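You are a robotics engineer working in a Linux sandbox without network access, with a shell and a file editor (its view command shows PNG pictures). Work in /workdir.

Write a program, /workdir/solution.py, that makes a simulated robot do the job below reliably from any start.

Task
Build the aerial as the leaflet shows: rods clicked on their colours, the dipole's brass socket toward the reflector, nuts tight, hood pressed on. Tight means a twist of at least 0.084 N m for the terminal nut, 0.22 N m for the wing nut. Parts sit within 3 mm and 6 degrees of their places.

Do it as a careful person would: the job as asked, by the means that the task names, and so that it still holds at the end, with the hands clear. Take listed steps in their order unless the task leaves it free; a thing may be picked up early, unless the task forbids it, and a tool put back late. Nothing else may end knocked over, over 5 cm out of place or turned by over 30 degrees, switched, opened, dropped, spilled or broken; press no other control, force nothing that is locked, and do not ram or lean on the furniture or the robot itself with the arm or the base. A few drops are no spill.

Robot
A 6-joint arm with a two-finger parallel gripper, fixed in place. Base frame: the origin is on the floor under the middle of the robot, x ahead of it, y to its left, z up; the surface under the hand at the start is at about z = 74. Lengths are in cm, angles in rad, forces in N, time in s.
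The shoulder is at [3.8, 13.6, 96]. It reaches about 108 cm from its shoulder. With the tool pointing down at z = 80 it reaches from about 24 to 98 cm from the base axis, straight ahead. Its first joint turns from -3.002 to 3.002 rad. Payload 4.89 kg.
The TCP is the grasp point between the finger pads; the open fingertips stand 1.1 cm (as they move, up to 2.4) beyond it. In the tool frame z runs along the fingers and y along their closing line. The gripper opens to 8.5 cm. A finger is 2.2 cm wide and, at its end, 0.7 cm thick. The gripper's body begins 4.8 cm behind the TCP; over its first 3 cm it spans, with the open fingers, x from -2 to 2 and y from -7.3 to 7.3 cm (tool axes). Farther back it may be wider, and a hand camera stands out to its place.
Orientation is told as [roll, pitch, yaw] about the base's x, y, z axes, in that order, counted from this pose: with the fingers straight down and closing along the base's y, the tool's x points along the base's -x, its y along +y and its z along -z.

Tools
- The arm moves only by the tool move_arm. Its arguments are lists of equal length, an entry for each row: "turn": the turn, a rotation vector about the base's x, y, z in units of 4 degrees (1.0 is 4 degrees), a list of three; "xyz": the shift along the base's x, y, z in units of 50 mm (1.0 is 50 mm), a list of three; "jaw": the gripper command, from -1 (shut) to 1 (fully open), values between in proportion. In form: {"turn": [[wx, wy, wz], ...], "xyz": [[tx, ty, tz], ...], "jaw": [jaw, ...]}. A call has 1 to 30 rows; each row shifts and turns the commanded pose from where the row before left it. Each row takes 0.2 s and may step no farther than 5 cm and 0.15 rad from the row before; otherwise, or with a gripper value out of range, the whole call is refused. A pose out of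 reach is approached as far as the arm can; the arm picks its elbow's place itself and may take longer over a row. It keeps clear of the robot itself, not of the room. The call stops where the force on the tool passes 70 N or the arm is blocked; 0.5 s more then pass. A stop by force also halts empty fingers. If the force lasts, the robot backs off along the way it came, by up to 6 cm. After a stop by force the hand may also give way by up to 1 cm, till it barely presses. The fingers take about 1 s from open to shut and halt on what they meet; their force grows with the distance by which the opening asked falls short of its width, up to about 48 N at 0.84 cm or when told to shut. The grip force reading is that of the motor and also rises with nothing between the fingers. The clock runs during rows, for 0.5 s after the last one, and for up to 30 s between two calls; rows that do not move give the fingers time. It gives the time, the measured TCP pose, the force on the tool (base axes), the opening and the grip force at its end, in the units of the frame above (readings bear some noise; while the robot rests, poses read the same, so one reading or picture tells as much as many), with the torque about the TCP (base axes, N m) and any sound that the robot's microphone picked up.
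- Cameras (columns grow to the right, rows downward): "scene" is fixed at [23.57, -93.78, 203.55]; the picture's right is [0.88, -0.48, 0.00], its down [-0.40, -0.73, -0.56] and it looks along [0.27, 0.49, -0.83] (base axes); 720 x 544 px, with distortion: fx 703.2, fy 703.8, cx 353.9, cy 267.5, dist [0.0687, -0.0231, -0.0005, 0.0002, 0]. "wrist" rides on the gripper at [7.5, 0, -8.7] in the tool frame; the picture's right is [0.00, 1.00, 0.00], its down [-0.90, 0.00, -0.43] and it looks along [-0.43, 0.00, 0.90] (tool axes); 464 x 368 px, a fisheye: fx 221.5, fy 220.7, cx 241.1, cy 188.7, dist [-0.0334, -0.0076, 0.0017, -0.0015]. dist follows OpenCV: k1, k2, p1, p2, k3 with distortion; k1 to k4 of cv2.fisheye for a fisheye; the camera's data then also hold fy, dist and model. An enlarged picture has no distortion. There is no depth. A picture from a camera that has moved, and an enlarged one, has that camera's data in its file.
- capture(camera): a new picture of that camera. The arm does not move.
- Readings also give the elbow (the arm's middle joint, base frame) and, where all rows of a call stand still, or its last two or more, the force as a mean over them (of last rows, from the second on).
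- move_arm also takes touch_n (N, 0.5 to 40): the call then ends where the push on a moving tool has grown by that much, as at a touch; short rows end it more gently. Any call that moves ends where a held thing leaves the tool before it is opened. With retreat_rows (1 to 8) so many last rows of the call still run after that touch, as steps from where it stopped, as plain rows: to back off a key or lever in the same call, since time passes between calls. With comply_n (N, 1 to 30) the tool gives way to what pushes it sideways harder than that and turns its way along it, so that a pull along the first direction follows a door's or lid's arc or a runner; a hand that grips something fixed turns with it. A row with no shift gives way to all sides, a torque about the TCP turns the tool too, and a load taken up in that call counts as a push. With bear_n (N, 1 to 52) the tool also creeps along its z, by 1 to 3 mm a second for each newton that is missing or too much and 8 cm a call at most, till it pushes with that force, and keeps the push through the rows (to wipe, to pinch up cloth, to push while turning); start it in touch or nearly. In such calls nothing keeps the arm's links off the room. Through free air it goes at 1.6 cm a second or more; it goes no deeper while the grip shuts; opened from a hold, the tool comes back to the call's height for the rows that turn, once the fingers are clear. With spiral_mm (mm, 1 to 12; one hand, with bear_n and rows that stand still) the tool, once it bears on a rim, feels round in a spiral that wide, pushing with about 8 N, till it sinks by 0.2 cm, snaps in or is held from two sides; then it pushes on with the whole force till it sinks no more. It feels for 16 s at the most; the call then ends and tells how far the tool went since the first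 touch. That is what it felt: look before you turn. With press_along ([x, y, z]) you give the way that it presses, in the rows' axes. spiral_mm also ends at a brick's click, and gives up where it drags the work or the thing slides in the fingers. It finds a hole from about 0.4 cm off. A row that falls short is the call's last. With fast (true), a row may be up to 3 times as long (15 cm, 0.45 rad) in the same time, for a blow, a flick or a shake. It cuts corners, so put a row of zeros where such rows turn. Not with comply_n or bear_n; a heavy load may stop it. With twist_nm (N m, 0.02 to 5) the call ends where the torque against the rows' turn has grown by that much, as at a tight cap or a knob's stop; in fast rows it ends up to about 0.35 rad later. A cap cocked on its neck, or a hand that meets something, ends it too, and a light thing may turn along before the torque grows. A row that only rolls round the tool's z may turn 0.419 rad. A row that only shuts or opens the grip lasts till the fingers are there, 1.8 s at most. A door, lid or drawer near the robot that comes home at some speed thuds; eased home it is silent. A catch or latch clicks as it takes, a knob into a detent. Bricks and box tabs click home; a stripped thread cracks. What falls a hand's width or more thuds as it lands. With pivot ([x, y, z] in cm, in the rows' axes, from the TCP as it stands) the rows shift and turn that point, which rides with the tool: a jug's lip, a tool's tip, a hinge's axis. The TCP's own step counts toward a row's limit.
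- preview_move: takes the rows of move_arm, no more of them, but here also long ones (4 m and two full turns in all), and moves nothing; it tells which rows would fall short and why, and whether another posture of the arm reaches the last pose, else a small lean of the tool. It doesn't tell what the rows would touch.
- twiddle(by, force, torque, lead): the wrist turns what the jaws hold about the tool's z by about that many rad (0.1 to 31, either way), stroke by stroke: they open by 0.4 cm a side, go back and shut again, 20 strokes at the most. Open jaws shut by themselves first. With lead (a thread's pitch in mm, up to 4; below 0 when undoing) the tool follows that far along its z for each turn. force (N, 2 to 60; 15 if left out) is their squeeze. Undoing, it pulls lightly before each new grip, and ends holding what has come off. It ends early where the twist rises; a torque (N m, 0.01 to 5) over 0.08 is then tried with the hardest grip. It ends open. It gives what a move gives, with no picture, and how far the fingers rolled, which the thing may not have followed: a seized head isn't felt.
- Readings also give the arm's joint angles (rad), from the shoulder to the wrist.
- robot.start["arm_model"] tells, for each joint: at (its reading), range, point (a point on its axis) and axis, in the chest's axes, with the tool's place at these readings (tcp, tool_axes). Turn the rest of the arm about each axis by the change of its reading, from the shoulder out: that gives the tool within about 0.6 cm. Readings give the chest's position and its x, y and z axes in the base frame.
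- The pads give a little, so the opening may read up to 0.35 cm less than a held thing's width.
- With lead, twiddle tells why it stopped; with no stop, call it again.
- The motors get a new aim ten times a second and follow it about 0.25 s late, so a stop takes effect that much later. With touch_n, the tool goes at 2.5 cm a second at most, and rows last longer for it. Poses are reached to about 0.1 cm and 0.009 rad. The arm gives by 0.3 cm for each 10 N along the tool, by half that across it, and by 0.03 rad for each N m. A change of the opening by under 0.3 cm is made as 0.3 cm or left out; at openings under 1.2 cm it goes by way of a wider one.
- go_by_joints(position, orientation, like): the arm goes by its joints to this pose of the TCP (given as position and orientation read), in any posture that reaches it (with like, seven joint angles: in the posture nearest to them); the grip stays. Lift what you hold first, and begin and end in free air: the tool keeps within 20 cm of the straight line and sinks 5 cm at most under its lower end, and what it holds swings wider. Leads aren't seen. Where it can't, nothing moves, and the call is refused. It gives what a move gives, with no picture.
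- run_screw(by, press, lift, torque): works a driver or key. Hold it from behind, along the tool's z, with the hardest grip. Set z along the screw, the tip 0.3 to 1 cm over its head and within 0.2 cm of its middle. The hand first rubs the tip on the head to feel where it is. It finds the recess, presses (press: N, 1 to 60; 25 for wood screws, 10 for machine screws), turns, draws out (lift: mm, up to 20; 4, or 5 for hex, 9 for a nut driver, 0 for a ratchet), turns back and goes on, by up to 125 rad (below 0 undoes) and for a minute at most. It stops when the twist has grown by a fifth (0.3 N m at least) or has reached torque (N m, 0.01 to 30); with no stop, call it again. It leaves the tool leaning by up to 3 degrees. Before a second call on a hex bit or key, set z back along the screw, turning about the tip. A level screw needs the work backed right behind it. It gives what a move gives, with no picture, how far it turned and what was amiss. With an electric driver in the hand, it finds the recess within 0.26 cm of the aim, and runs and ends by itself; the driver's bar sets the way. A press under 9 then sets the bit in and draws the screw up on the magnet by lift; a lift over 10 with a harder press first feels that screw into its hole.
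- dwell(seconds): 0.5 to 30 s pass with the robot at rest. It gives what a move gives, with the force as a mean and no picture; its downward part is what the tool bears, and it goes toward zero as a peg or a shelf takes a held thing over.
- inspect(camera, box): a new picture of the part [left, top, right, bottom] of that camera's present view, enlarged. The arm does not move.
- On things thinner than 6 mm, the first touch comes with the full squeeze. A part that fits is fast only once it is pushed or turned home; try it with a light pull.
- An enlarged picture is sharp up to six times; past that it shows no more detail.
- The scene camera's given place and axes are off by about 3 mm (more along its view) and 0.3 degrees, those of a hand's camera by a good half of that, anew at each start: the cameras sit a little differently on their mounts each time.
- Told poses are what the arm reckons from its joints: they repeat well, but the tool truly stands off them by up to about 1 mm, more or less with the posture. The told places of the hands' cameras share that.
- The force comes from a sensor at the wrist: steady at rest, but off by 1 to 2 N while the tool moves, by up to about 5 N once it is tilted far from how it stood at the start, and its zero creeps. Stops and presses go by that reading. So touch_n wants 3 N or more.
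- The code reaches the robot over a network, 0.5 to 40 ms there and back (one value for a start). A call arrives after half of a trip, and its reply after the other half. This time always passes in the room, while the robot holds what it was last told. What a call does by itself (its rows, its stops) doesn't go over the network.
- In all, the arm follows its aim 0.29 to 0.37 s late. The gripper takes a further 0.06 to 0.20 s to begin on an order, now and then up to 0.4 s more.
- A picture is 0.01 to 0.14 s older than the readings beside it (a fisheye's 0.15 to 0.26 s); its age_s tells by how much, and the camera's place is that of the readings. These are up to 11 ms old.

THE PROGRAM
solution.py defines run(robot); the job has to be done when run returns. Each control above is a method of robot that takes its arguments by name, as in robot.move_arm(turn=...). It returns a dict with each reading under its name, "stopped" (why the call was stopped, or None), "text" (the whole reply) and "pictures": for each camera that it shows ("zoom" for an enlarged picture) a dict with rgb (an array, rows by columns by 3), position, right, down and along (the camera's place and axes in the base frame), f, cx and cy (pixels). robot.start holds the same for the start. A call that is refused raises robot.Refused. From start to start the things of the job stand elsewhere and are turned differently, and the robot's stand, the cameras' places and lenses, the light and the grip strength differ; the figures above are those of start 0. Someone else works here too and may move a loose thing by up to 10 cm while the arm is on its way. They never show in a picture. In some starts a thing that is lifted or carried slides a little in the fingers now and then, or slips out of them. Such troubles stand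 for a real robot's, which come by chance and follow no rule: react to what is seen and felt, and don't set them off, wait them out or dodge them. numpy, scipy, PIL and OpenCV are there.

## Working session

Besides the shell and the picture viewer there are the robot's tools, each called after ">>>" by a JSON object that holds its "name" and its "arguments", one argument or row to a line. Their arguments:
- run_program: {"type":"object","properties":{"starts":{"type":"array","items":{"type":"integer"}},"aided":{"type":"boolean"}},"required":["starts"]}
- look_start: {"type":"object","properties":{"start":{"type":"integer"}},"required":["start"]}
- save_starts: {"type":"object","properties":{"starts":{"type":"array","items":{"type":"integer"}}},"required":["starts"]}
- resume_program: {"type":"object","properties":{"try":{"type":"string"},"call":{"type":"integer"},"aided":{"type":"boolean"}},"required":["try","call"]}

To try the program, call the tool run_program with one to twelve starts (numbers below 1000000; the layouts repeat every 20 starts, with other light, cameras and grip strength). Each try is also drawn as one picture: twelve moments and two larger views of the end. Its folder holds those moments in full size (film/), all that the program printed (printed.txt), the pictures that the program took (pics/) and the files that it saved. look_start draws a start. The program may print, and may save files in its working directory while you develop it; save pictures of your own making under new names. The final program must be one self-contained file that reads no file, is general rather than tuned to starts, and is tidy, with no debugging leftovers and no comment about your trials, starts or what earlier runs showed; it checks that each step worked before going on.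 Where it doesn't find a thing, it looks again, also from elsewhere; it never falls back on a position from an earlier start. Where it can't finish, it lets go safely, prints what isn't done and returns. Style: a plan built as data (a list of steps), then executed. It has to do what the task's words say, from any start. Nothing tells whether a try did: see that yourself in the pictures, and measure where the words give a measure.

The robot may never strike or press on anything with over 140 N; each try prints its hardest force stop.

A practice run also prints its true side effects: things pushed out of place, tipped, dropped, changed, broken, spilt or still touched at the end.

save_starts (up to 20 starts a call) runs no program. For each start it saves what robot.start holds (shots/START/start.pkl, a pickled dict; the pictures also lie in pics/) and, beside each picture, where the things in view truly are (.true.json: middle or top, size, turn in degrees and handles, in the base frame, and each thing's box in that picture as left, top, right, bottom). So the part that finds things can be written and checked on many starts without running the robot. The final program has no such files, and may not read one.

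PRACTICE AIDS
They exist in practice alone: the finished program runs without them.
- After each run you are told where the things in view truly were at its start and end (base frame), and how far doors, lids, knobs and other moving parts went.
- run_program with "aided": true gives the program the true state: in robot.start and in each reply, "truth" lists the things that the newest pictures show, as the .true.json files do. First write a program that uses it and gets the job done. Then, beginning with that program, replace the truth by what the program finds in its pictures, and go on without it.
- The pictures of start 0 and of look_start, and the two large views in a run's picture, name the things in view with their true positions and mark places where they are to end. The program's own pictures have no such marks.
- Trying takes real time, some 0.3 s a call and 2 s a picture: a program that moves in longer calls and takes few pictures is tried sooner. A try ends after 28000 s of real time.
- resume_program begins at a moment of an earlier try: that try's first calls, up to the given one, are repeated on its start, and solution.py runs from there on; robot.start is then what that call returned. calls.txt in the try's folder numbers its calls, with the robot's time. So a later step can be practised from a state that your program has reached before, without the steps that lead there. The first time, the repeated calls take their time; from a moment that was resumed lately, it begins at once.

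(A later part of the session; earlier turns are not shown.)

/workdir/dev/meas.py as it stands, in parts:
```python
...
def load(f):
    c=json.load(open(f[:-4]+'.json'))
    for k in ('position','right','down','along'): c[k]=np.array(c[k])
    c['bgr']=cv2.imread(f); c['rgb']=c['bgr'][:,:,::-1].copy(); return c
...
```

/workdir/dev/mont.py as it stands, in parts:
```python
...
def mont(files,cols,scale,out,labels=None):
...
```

>>> {"name": "run_program", "arguments": {
  "starts": [20,21,22,23,24,26,27,28,29,30,31,32],
  "aided": true
}}

```text
start 20: the program ran to its end; ended at 60 s after 87 calls; force stops 14, the hardest at 118 N; side effects: none; picture: runs/019_start20/film.png
truly, at the start (base frame, cm): reflector bar middle [51.2, -50.9, 75.0], turned -173.0 degrees; balun board middle [73.3, -10.9, 74.6], turned -63.0 degrees; wing nut middle [55.7, -36.3, 74.7], turned 161.0 degrees; folded dipole middle [53.4, -20.0, 76.1], turned -129.0 degrees; terminal nut middle [80.7, -59.1, 74.6], turned -151.0 degrees; terminal nut middle [70.7, -29.0, 74.6], turned -158.0 degrees; weather hood middle [66.8, -51.0, 76.1], turned 162.0 degrees; director rod middle [73.0, 49.0, 75.0], turned 93.0 degrees; director rod middle [77.2, 43.6, 75.0], turned 49.0 degrees; director rod middle [73.6, 6.1, 75.0], turned 92.0 degrees; director rod middle [62.3, 30.6, 75.0], turned 163.0 degrees; director rod middle [53.7, 5.4, 75.0], turned 56.0 degrees; short batten middle [62.8, -35.0, 75.2], turned -90.0 degrees
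truly, at the end (base frame, cm): reflector bar middle [51.2, -50.9, 75.0], turned -173.0 degrees; balun board middle [73.3, -10.9, 74.6], turned -63.0 degrees; wing nut middle [55.7, -36.3, 74.7], turned 161.0 degrees; folded dipole middle [53.4, -20.0, 76.1], turned -129.0 degrees; terminal nut middle [80.7, -59.1, 74.6], turned -151.0 degrees; terminal nut middle [70.7, -29.0, 74.6], turned -158.0 degrees; weather hood middle [66.8, -51.0, 76.1], turned 162.0 degrees; director rod middle [73.0, 49.0, 75.0], turned 93.0 degrees; director rod middle [77.2, 43.6, 75.0], turned 49.0 degrees; director rod middle [73.6, 6.1, 75.0], turned 92.0 degrees; director rod middle [62.3, 30.6, 75.0], turned 163.0 degrees; long batten middle [71.2, 31.7, 75.2], turned -82.0 degrees
no route {'name': 'weather hood', 'centre': [66.8, -51.0, 76.1], 'size': [4.2, 7.4, 2.9], 'yaw': 162.0, 'tilt': 10, 'foot_top_z': [74.0, 78.2]}
no route {'name': 'terminal nut', 'centre': [80.7, -59.1, 74.6], 'size': [1.3, 1.3, 1.7], 'yaw': -151.0, 'tilt': 90, 'foot_top_z': [74.0, 75.3]}
no route {'name': 'wing nut', 'centre': [55.7, -36.3, 74.7], 'size': [3.7, 1.4, 1.7], 'yaw': 161.0, 'tilt': 90, 'foot_top_z': [74.0, 75.4]}
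no route {'name': 'terminal nut', 'centre': [70.7, -29.0, 74.6], 'size': [1.3, 1.3, 1.7], 'yaw': -158.0, 'tilt': 90, 'foot_top_z': [74.0, 75.3]}
no route {'name': 'folded dipole', 'centre': [53.4, -20.0, 76.1], 'size': [5.2, 21.7, 4.3], 'yaw': -129.0, 'tilt': 0, 'foot_top_z': [74.0, 78.3]}
no route {'name': 'balun board', 'centre': [73.3, -10.9, 74.6], 'size': [2.4, 5.8, 1.3], 'yaw': -63.0, 'tilt': 0, 'foot_top_z': [74.0, 75.3]}
53 12 False

start 21: the program ran to its end; ended at 110 s after 138 calls; force stops 0; side effects: none; picture: runs/019_start21/film.png
truly, at the start (base frame, cm): reflector bar middle [56.2, 22.6, 75.0], turned 34.0 degrees; balun board middle [41.8, 13.5, 74.6], turned 137.0 degrees; wing nut middle [82.6, -4.4, 74.7], turned -1.0 degrees; folded dipole middle [83.2, 12.7, 76.1], turned -136.0 degrees; terminal nut middle [38.7, 8.8, 74.6], turned -73.0 degrees; terminal nut middle [58.8, -1.4, 74.6], turned 3.0 degrees; weather hood middle [66.3, -17.2, 75.9], turned -45.0 degrees; director rod middle [32.4, 52.3, 75.0], turned 99.0 degrees; director rod middle [7.3, 65.4, 75.0], turned 107.0 degrees; director rod middle [36.4, 18.6, 75.0], turned 152.0 degrees; director rod middle [4.6, 53.9, 75.0], turned -142.0 degrees; director rod middle [24.7, 32.4, 75.0], turned -71.0 degrees; long batten middle [13.9, 53.1, 75.2], turned -37.0 degrees; leaflet middle [66.8, 51.1, 87.3], turned -41.0 degrees
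truly, at the end (base frame, cm): balun board middle [41.8, 13.5, 74.6], turned 137.0 degrees; folded dipole middle [83.2, 12.7, 76.1], turned -136.0 degrees; terminal nut middle [38.7, 8.8, 74.6], turned -73.0 degrees; terminal nut middle [58.8, -1.4, 74.6], turned 3.0 degrees; weather hood middle [66.3, -17.2, 75.9], turned -45.0 degrees; director rod middle [32.4, 52.3, 75.0], turned 99.0 degrees; director rod middle [7.3, 65.4, 75.0], turned 107.0 degrees; director rod middle [36.4, 18.6, 75.0], turned 152.0 degrees; director rod middle [4.6, 53.9, 75.0], turned -142.0 degrees; director rod middle [24.7, 32.4, 75.0], turned -71.0 degrees; long batten middle [13.9, 53.1, 75.2], turned -37.0 degrees
87 12 True

start 22: the program ran to its end; ended at 96 s after 130 calls; force stops 11, the hardest at 116 N; side effects: none; picture: runs/019_start22/film.png
truly, at the start (base frame, cm): reflector bar middle [43.0, -41.6, 75.0], turned -178.0 degrees; balun board middle [86.3, -29.4, 74.6], turned -152.0 degrees; wing nut middle [47.5, -22.8, 74.7], turned 133.0 degrees; folded dipole middle [62.4, -31.6, 76.1], turned 40.0 degrees; terminal nut middle [49.4, -29.5, 74.6], turned -51.0 degrees; terminal nut middle [51.7, -10.0, 74.6], turned 105.0 degrees; weather hood middle [61.4, -55.3, 75.4], turned 109.0 degrees; director rod middle [46.5, 13.1, 75.0], turned -90.0 degrees; director rod middle [44.7, 24.5, 75.0], turned -93.0 degrees; director rod middle [62.1, 18.4, 75.0], turned 147.0 degrees; director rod middle [54.1, 3.3, 75.0], turned -151.0 degrees; director rod middle [61.8, 45.4, 75.0], turned -125.0 degrees; short batten middle [56.2, -35.1, 75.2], turned -93.0 degrees; narrow board middle [58.3, -46.8, 74.4], turned -90.0 degrees
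truly, at the end (base frame, cm): balun board middle [86.3, -29.4, 74.6], turned -152.0 degrees; wing nut middle [47.5, -22.8, 74.7], turned 133.0 degrees; folded dipole middle [62.4, -31.6, 76.1], turned 40.0 degrees; terminal nut middle [51.7, -10.0, 74.6], turned 105.0 degrees; director rod middle [46.5, 13.1, 75.0], turned -90.0 degrees; director rod middle [44.7, 24.5, 75.0], turned -93.0 degrees; director rod middle [62.1, 18.4, 75.0], turned 147.0 degrees; director rod middle [54.1, 3.3, 75.0], turned -151.0 degrees; director rod middle [61.8, 45.4, 75.0], turned -125.0 degrees; long batten middle [55.9, 28.6, 75.2], turned -86.0 degrees
skip {'name': 'balun board', 'centre': [86.3, -29.4, 74.6], 'size': [2.4, 5.8, 1.3], 'yaw': -152.0, 'tilt': 0, 'foot_top_z': [74.0, 75.3]}
81 12 True

start 23: the program ran to its end; ended at 110 s after 138 calls; force stops 0; side effects: none; picture: runs/019_start23/film.png
truly, at the start (base frame, cm): reflector bar middle [58.3, -15.3, 75.0], turned 1.0 degrees; balun board middle [64.2, -18.2, 74.6], turned 103.0 degrees; wing nut middle [96.2, -26.6, 74.7], turned -54.0 degrees; folded dipole middle [89.4, 10.0, 76.1], turned -4.0 degrees; terminal nut middle [95.5, 5.7, 74.6], turned 45.0 degrees; terminal nut middle [89.7, -5.0, 74.6], turned -137.0 degrees; weather hood middle [75.9, -27.8, 76.2], turned 38.0 degrees; director rod middle [66.9, 23.4, 75.0], turned -60.0 degrees; director rod middle [89.2, 34.4, 75.0], turned 165.0 degrees; director rod middle [79.6, 24.7, 75.6], turned -24.0 degrees; director rod middle [63.6, 69.6, 75.0], turned 92.0 degrees; director rod middle [67.2, 37.2, 75.0], turned -104.0 degrees; short batten middle [77.8, -10.0, 75.2], turned -90.0 degrees; narrow board middle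 [77.3, -25.8, 74.4], turned -93.0 degrees
truly, at the end (base frame, cm): reflector bar middle [58.3, -15.3, 75.0], turned 1.0 degrees; balun board middle [64.2, -18.2, 74.6], turned 103.0 degrees; wing nut middle [96.2, -26.6, 74.7], turned -54.0 degrees; folded dipole middle [89.4, 10.0, 76.1], turned -4.0 degrees; terminal nut middle [95.5, 5.7, 74.6], turned 45.0 degrees; terminal nut middle [89.7, -5.0, 74.6], turned -137.0 degrees; weather hood middle [75.9, -27.8, 76.2], turned 38.0 degrees; director rod middle [66.9, 23.4, 75.0], turned -60.0 degrees; director rod middle [89.2, 34.4, 75.0], turned 165.0 degrees; director rod middle [79.6, 24.7, 75.6], turned -24.0 degrees; director rod middle [63.6, 69.6, 75.0], turned 92.0 degrees; director rod middle [67.2, 37.2, 75.0], turned -104.0 degrees; long batten middle [68.1, 56.1, 75.2], turned -95.0 degrees
87 12 True

start 24: the program ran to its end; ended at 101 s after 139 calls; force stops 11, the hardest at 115 N; side effects: none; picture: runs/019_start24/film.png
truly, at the start (base frame, cm): reflector bar middle [39.8, -60.2, 75.0], turned 167.0 degrees; balun board middle [65.0, -30.9, 74.6], turned -80.0 degrees; wing nut middle [40.5, -24.6, 74.7], turned 86.0 degrees; folded dipole middle [56.1, -60.1, 76.1], turned 78.0 degrees; terminal nut middle [63.7, -14.6, 74.6], turned -151.0 degrees; terminal nut middle [73.4, -39.0, 74.6], turned 24.0 degrees; weather hood middle [63.0, -22.1, 75.8], turned 123.0 degrees; director rod middle [43.4, 18.4, 75.0], turned -138.0 degrees; director rod middle [53.9, 42.4, 75.0], turned 125.0 degrees; director rod middle [43.9, -13.7, 75.0], turned 175.0 degrees; director rod middle [65.7, 14.5, 75.0], turned 171.0 degrees; director rod middle [37.2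, 2.9, 75.0], turned -33.0 degrees
truly, at the end (base frame, cm): reflector bar middle [39.8, -60.2, 75.0], turned 167.0 degrees; balun board middle [65.0, -30.9, 74.6], turned -80.0 degrees; wing nut middle [40.5, -24.6, 74.7], turned 86.0 degrees; folded dipole middle [56.1, -60.1, 76.1], turned 78.0 degrees; terminal nut middle [63.7, -14.6, 74.6], turned -151.0 degrees; terminal nut middle [73.4, -39.0, 74.6], turned 24.0 degrees; weather hood middle [63.0, -22.1, 75.8], turned 123.0 degrees; director rod middle [43.4, 18.4, 75.0], turned -138.0 degrees; director rod middle [53.9, 42.4, 75.0], turned 125.0 degrees; director rod middle [43.9, -13.7, 75.0], turned 175.0 degrees; director rod middle [65.7, 14.5, 75.0], turned 171.0 degrees; director rod middle [37.2, 2.9, 75.0], turned -33.0 degrees; long batten middle [53.3, 22.7, 75.2], turned -114.0 degrees
87 12 True

start 26: the program ran to its end; ended at 69 s after 138 calls; force stops 44, the hardest at 116 N; side effects: none; picture: runs/019_start26/film.png
truly, at the start (base frame, cm): reflector bar middle [59.6, -38.6, 75.9], turned 71.0 degrees; balun board middle [46.3, -60.9, 74.6], turned -74.0 degrees; wing nut middle [48.0, -47.3, 74.7], turned 178.0 degrees; folded dipole middle [45.7, -19.3, 76.1], turned 152.0 degrees; terminal nut middle [70.0, -55.1, 75.4], turned -37.0 degrees; terminal nut middle [39.8, -40.5, 74.6], turned 95.0 degrees; weather hood middle [72.4, -64.8, 75.4], turned 9.0 degrees; director rod middle [49.0, 2.6, 75.0], turned -53.0 degrees; director rod middle [48.8, 37.1, 75.0], turned 60.0 degrees; director rod middle [67.4, 12.5, 75.0], turned 124.0 degrees; director rod middle [72.3, 2.4, 75.0], turned 125.0 degrees; director rod middle [58.0, 28.1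, 76.7], turned -85.0 degrees
truly, at the end (base frame, cm): reflector bar middle [59.6, -38.6, 75.9], turned 71.0 degrees; balun board middle [46.3, -60.9, 74.6], turned -74.0 degrees; wing nut middle [48.0, -47.3, 74.7], turned 178.0 degrees; folded dipole middle [45.7, -19.3, 76.1], turned 152.0 degrees; terminal nut middle [70.0, -55.1, 75.4], turned -37.0 degrees; terminal nut middle [39.8, -40.5, 74.6], turned 95.0 degrees; weather hood middle [72.4, -64.8, 75.4], turned 9.0 degrees; director rod middle [49.0, 2.6, 75.0], turned -53.0 degrees; director rod middle [48.8, 37.1, 75.0], turned 60.0 degrees; director rod middle [67.4, 12.5, 75.0], turned 124.0 degrees; director rod middle [72.3, 2.4, 75.0], turned 125.0 degrees; director rod middle [58.0, 28.1, 76.7], turned -85.0 degrees
87 12 False

start 27: the program ran to its end; ended at 111 s after 138 calls; force stops 0; side effects: none; picture: runs/019_start27/film.png
truly, at the start (base frame, cm): reflector bar middle [60.5, 21.7, 75.6], turned -172.0 degrees; balun board middle [77.8, -11.6, 75.2], turned -142.0 degrees; wing nut middle [94.1, -4.6, 74.7], turned -43.0 degrees; folded dipole middle [94.9, 14.7, 76.1], turned -173.0 degrees; terminal nut middle [92.1, -8.0, 74.6], turned -138.0 degrees; terminal nut middle [62.1, -3.4, 74.6], turned 158.0 degrees; weather hood middle [69.3, -7.0, 75.4], turned -102.0 degrees; director rod middle [46.1, 28.4, 75.0], turned -73.0 degrees; director rod middle [16.8, 62.6, 75.0], turned 161.0 degrees; director rod middle [54.9, 44.8, 75.0], turned -12.0 degrees; director rod middle [43.1, 61.9, 75.0], turned 126.0 degrees; director rod middle [37.3, 36.2, 75.0], turned -25.0 degrees; long batten middle [35.9, 54.3, 75.2], turned -45.0 degrees
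truly, at the end (base frame, cm): reflector bar middle [60.5, 21.7, 75.6], turned -172.0 degrees; balun board middle [77.8, -11.6, 75.2], turned -142.0 degrees; wing nut middle [94.1, -4.6, 74.7], turned -43.0 degrees; folded dipole middle [94.9, 14.7, 76.1], turned -173.0 degrees; terminal nut middle [92.1, -8.0, 74.6], turned -138.0 degrees; terminal nut middle [62.1, -3.4, 74.6], turned 158.0 degrees; weather hood middle [69.3, -7.0, 75.4], turned -102.0 degrees; director rod middle [46.1, 28.4, 75.0], turned -73.0 degrees; director rod middle [16.8, 62.6, 75.0], turned 161.0 degrees; director rod middle [54.9, 44.8, 75.0], turned -12.0 degrees; director rod middle [43.1, 61.9, 75.0], turned 126.0 degrees; director rod middle [37.3, 36.2, 75.0], turned -25.0 degrees; long batten middle [35.9, 54.3, 75.2], turned -45.0 degrees
87 12 True

start 28: the program ran to its end; ended at 102 s after 139 calls; force stops 14, the hardest at 109 N; side effects: none; picture: runs/019_start28/film.png
truly, at the start (base frame, cm): reflector bar middle [69.6, -50.8, 75.0], turned 57.0 degrees; balun board middle [54.3, -62.5, 75.1], turned 130.0 degrees; wing nut middle [61.0, -62.0, 74.7], turned 50.0 degrees; folded dipole middle [45.1, -18.7, 76.1], turned 145.0 degrees; terminal nut middle [35.9, -43.4, 74.6], turned -121.0 degrees; terminal nut middle [37.5, -48.7, 74.6], turned 175.0 degrees; weather hood middle [37.2, -65.7, 75.4], turned -15.0 degrees; director rod middle [68.6, -4.2, 75.0], turned 21.0 degrees; director rod middle [50.3, 35.0, 75.0], turned 121.0 degrees; director rod middle [58.5, 20.9, 75.0], turned 48.0 degrees; director rod middle [47.0, 2.2, 75.0], turned 91.0 degrees; director rod middle [42.4, 21.7, 75.0], turned -131.0 degrees; short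 batten middle [52.8, -45.0, 75.2], turned -90.0 degrees; narrow board middle [56.3, -57.9, 74.4], turned -83.0 degrees
truly, at the end (base frame, cm): reflector bar middle [69.6, -50.8, 75.0], turned 57.0 degrees; balun board middle [54.3, -62.5, 75.1], turned 130.0 degrees; wing nut middle [61.0, -62.0, 74.7], turned 50.0 degrees; folded dipole middle [45.1, -18.7, 76.1], turned 145.0 degrees; terminal nut middle [35.9, -43.4, 74.6], turned -121.0 degrees; terminal nut middle [37.5, -48.7, 74.6], turned 175.0 degrees; weather hood middle [37.2, -65.7, 75.4], turned -15.0 degrees; director rod middle [68.6, -4.2, 75.0], turned 21.0 degrees; director rod middle [50.3, 35.0, 75.0], turned 121.0 degrees; director rod middle [58.5, 20.9, 75.0], turned 48.0 degrees; director rod middle [47.0, 2.2, 75.0], turned 91.0 degrees; director rod middle [42.4, 21.7, 75.0], turned -131.0 degrees; long batten middle [49.1, 22.0, 75.2], turned -70.0 degrees
87 12 True

start 29: the program ran to its end; ended at 70 s after 138 calls; force stops 44, the hardest at 149 N; side effects: none; picture: runs/019_start29/film.png
truly, at the start (base frame, cm): reflector bar middle [72.1, -20.4, 75.0], turned 118.0 degrees; balun board middle [75.0, -32.6, 74.6], turned 165.0 degrees; wing nut middle [54.9, -32.7, 74.7], turned -27.0 degrees; folded dipole middle [56.7, -45.4, 76.4], turned 120.0 degrees; terminal nut middle [81.7, -37.5, 74.6], turned 139.0 degrees; terminal nut middle [68.7, -58.3, 74.6], turned -47.0 degrees; weather hood middle [73.9, -60.2, 75.4], turned 180.0 degrees; director rod middle [63.5, 11.0, 75.0], turned -84.0 degrees; director rod middle [63.2, 37.1, 75.0], turned -55.0 degrees; director rod middle [77.2, 25.3, 75.0], turned -18.0 degrees; director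 rod middle [71.8, -2.3, 75.0], turned 65.0 degrees; director rod middle [61.8, 27.3, 75.0], turned 162.0 degrees
truly, at the end (base frame, cm): reflector bar middle [72.1, -20.4, 75.0], turned 118.0 degrees; balun board middle [75.0, -32.6, 74.6], turned 165.0 degrees; wing nut middle [54.9, -32.7, 74.7], turned -27.0 degrees; folded dipole middle [56.7, -45.4, 76.4], turned 120.0 degrees; terminal nut middle [81.7, -37.5, 74.6], turned 139.0 degrees; terminal nut middle [68.7, -58.3, 74.6], turned -47.0 degrees; weather hood middle [73.9, -60.2, 75.4], turned 180.0 degrees; director rod middle [63.5, 11.0, 75.0], turned -84.0 degrees; director rod middle [63.2, 37.1, 75.0], turned -55.0 degrees; director rod middle [77.2, 25.3, 75.0], turned -18.0 degrees; director rod middle [71.8, -2.3, 75.0], turned 65.0 degrees; director rod middle [61.8, 27.3, 75.0], turned 162.0 degrees
87 12 False

start 30: the program ran to its end; ended at 103 s after 139 calls; force stops 11, the hardest at 112 N; side effects: none; picture: runs/019_start30/film.png
truly, at the start (base frame, cm): reflector bar middle [70.2, -53.8, 75.0], turned 177.0 degrees; balun board middle [64.3, -26.0, 74.6], turned 159.0 degrees; wing nut middle [35.7, -24.4, 74.7], turned -30.0 degrees; folded dipole middle [47.1, -45.4, 76.8], turned -91.0 degrees; terminal nut middle [46.1, -27.4, 74.6], turned -110.0 degrees; terminal nut middle [48.9, -22.4, 74.6], turned -17.0 degrees; weather hood middle [68.8, -13.8, 75.4], turned 132.0 degrees; director rod middle [46.2, 5.1, 75.0], turned 0.0 degrees; director rod middle [68.7, 22.0, 75.0], turned 146.0 degrees; director rod middle [64.6, 1.1, 75.0], turned 149.0 degrees; director rod middle [58.7, 38.6, 75.0], turned -82.0 degrees; director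 rod middle [37.4, 0.8, 75.0], turned 170.0 degrees; short batten middle [50.9, -39.0, 75.2], turned -89.0 degrees; narrow board middle [53.3, -51.8, 74.4], turned -90.0 degrees
truly, at the end (base frame, cm): reflector bar middle [70.2, -53.8, 75.0], turned 177.0 degrees; balun board middle [64.3, -26.0, 74.6], turned 159.0 degrees; wing nut middle [35.7, -24.4, 74.7], turned -30.0 degrees; folded dipole middle [47.1, -45.4, 76.8], turned -91.0 degrees; terminal nut middle [46.1, -27.4, 74.6], turned -110.0 degrees; terminal nut middle [48.9, -22.4, 74.6], turned -17.0 degrees; weather hood middle [68.8, -13.8, 75.4], turned 132.0 degrees; director rod middle [46.2, 5.1, 75.0], turned 0.0 degrees; director rod middle [68.7, 22.0, 75.0], turned 146.0 degrees; director rod middle [64.6, 1.1, 75.0], turned 149.0 degrees; director rod middle [58.7, 38.6, 75.0], turned -82.0 degrees; director rod middle [37.4, 0.8, 75.0], turned 170.0 degrees; long batten middle [61.5, 21.8, 75.2], turned -105.0 degrees
87 12 True

start 31: the program ran to its end; ended at 28 s after 30 calls; force stops 8, the hardest at 114 N; side effects: none; picture: runs/019_start31/film.png
truly, at the start (base frame, cm): 
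truly, at the end (base frame, cm): 
15 0 False

start 32: the program ran to its end; ended at 29 s after 30 calls; force stops 8, the hardest at 118 N; side effects: none; picture: runs/019_start32/film.png
truly, at the start (base frame, cm): 
truly, at the end (base frame, cm): 
15 0 False
```

View /workdir/runs/019_start31/film.png

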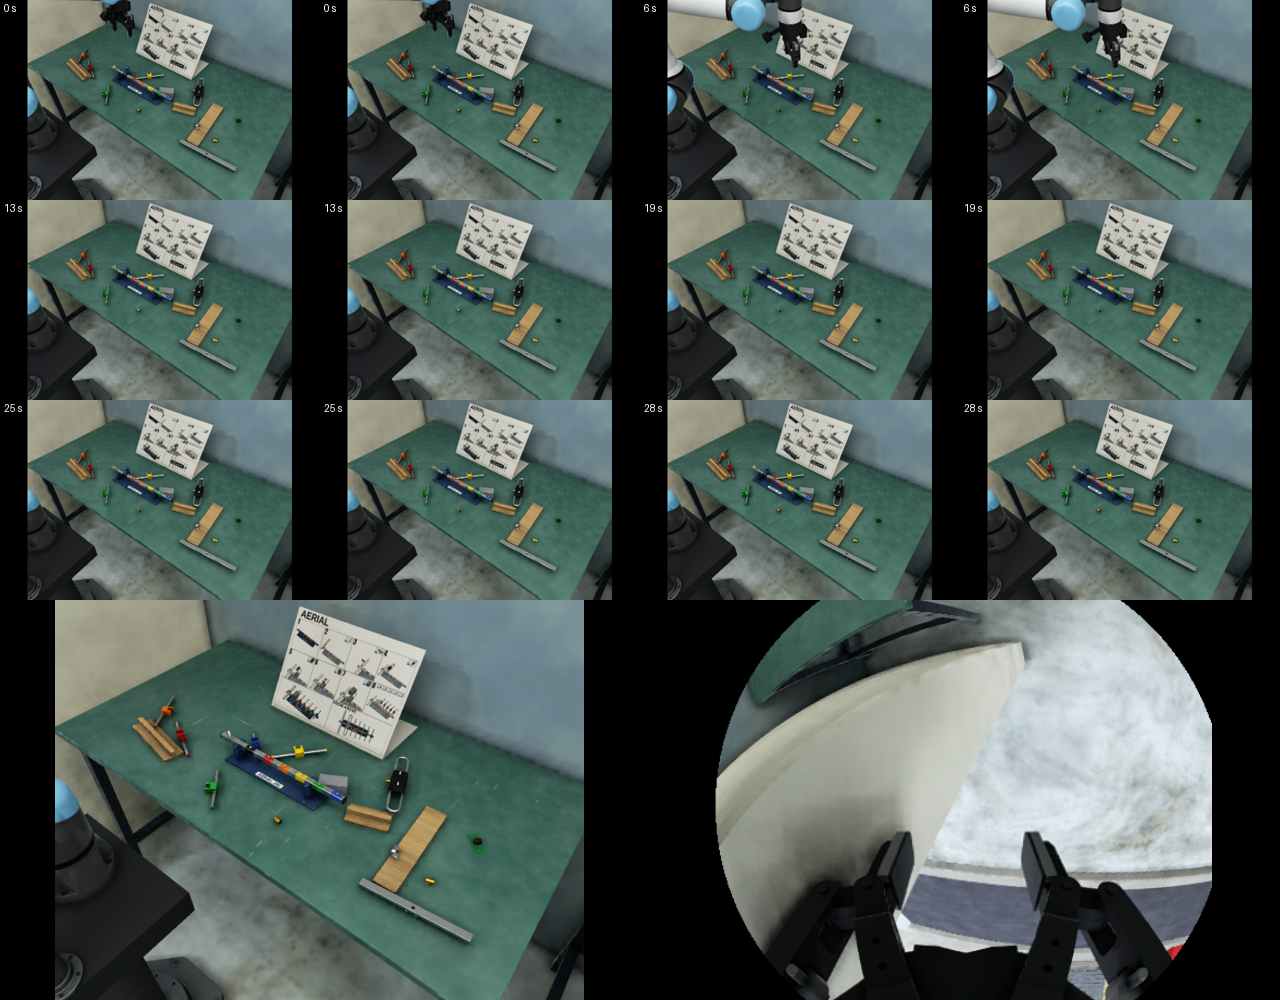

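```bash
cd /workdir; python3 - <<'EOF'
import pickle,numpy as np
for s in (20,22,24,26,29,31,32):
    d=pickle.load(open(f'runs/019_start{s}/meta.pkl','rb'))
    print(s,[tuple(int(x) for x in m['tool'][:3,3]) for m in d['meta'][:15]])
EOF
```

```text
20 [(25, -43, 108), (45, -27, 107), (53, -2, 108), (48, 23, 107), (29, 41, 107), (4, 47, 107), (-2, 77, 107), (25, 75, 107), (29, 74, 107), (29, 74, 107), (30, 73, 107), (30, 73, 107), (31, 73, 107), (32, 73, 108), (32, 72, 108)]
22 [(25, -43, 107), (45, -27, 107), (53, -2, 107), (48, 23, 107), (29, 41, 107), (4, 47, 107), (-2, 77, 107), (18, 76, 108), (18, 76, 108), (19, 76, 108), (19, 76, 107), (19, 76, 107), (19, 76, 107), (19, 76, 107), (20, 76, 107)]
24 [(25, -43, 108), (45, -27, 108), (53, -2, 108), (48, 23, 108), (29, 41, 107), (4, 47, 108), (-2, 77, 107), (12, 77, 108), (13, 77, 108), (13, 77, 108), (13, 77, 108), (13, 77, 108), (14, 77, 107), (14, 77, 107), (15, 77, 107)]
26 [(25, -43, 108), (45, -27, 108), (53, -2, 108), (48, 23, 107), (29, 41, 108), (4, 47, 107), (-2, 77, 107), (18, 76, 108), (18, 76, 108), (18, 76, 108), (19, 76, 108), (19, 76, 108), (19, 76, 108), (20, 76, 108), (20, 76, 108)]
29 [(25, -43, 108), (45, -27, 108), (53, -2, 107), (48, 23, 108), (29, 41, 108), (4, 47, 107), (-2, 77, 108), (23, 76, 108), (23, 75, 108), (23, 75, 108), (24, 75, 108), (24, 75, 108), (25, 75, 108), (25, 75, 108), (25, 74, 108)]
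31 [(25, -43, 107), (45, -27, 107), (53, -2, 107), (48, 23, 107), (29, 41, 107), (4, 47, 107), (-2, 77, 107), (13, 77, 108), (13, 77, 108), (13, 77, 108), (14, 77, 108), (14, 77, 108), (14, 77, 108), (14, 77, 108), (15, 77, 108)]
32 [(25, -43, 107), (45, -27, 107), (53, -2, 107), (48, 23, 107), (29, 41, 107), (4, 48, 107), (-2, 77, 107), (13, 77, 108), (13, 77, 108), (13, 77, 107), (14, 77, 107), (14, 77, 107), (14, 77, 107), (14, 77, 106), (14, 77, 106)]
```

```bash
cd /workdir
cat > dev/t2.py <<'EOF'
import pickle,cv2,numpy as np,sys
sys.path.insert(0,'dev'); from mont import mont
ims=[]
xs=np.arange(-40,160,.5); ys=np.arange(140,-120,-.5)
P=np.stack([*np.meshgrid(xs,ys),np.full((len(ys),len(xs)),74.)],-1)
for i in range(20):
    c=pickle.load(open(f'shots/{i}/start.pkl','rb'))['pictures']['scene']
    d=(P-c['position'])@np.c_[c['right'],c['down'],c['along']]
    x=d[...,:2]/d[...,2:]; r2=(x**2).sum(-1,keepdims=True); k=c['dist']
    uv=(x*(1+k[0]*r2+k[1]*r2*r2)*[c['f'],c['fy']]+[c['cx'],c['cy']]).astype(np.float32); uv[(r2[...,0]>1.2)|(d[...,2]<0)]=-9
    im=cv2.remap(c['rgb'],uv[...,0],uv[...,1],cv2.INTER_LINEAR)
    L=np.log(cv2.GaussianBlur(im,(0,0),1).astype(float)+4); a=L[...,1]-L[...,0]; b=L[...,1]-L[...,2]
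    m=((a>.22)&(b>-.02)&(a+2*b>.4)).astype(np.uint8); m=cv2.morphologyEx(m,cv2.MORPH_OPEN,np.ones((5,5)))
    n,lab,st,_=cv2.connectedComponentsWithStats(m); big=1+st[1:,4].argmax(); pts=P[lab==big][:,:2].astype(np.float32)
    r=cv2.minAreaRect(pts); print(i,np.round(r[0],1),np.round(r[1],1),round(r[2],1),'col',np.median(im[lab==big],0),round(np.median(a[lab==big]),2),round(np.median(b[lab==big]),2))
    im=im[...,::-1].copy(); B=cv2.boxPoints(r); cv2.polylines(im,[np.c_[(B[:,0]+40)*2,(140-B[:,1])*2].astype(int)],True,(0,0,255),1); cv2.circle(im,(92,280),5,(0,255,255),-1)
    ims.append(im)
mont(ims,7,.55,'tmp/m1.png')
EOF
python3 dev/t2.py
```

```text
0 [78.5 -6.2] [135.5  72. ] 90.0 col [60. 94. 85.] 0.42 0.1
1 [50.9 36. ] [ 72.  136.4] 45.5 col [ 66. 104.  96.] 0.42 0.07
2 [71.6 -5.1] [ 72.7 135.8] 0.4 col [50. 76. 62.] 0.38 0.19
3 [92.6 19.7] [137.5  72.7] 89.7 col [53. 88. 79.] 0.47 0.09
4 [ 67.  -11.3] [ 73.  136.5] 0.0 col [51. 83. 70.] 0.45 0.16
5 [82.6 20.3] [ 72.8 137. ] 0.4 col [63. 92. 74.] 0.35 0.21
6 [74.2 -8.6] [145.4  73.3] 89.6 col [53. 83. 72.] 0.41 0.14
7 [66.8 37.5] [ 74.4 140. ] 44.8 col [49. 82. 73.] 0.47 0.1
8 [ 67.  -15.9] [ 73.9 135.2] 0.5 col [52. 85. 71.] 0.45 0.16
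9 [ 77.  -10.2] [139.5  72. ] 90.0 col [55. 93. 85.] 0.49 0.09
10 [ 68.4 -10.4] [136.1  71.7] 89.7 col [48. 74. 61.] 0.39 0.18
11 [67.7 -8.8] [ 71.5 135.5] -0.0 col [ 74. 111.  96.] 0.37 0.13
12 [68.  -9.3] [136.7  72.5] 89.3 col [55. 83. 71.] 0.39 0.15
13 [ 67.3 -14.7] [136.6  72.9] 89.7 col [56. 86. 71.] 0.39 0.18
14 [65.6 43.9] [ 73.5 136.1] 45.0 col [55. 87. 78.] 0.42 0.1
15 [ 63.  -10.7] [ 73.9 136.4] 0.4 col [48. 72. 56.] 0.37 0.23
16 [ 57.4 -59.6] [137.5  73.5] 45.0 col [57. 85. 68.] 0.37 0.21
17 [62.5 -5. ] [136.  72.] 90.0 col [57. 93. 84.] 0.44 0.09
18 [ 68.5 -15.3] [ 72.  137.5] -0.0 col [50. 84. 78.] 0.49 0.08
19 [ 66.5 -16.5] [133.  70.] 90.0 col [51. 83. 80.] 0.46 0.03
```

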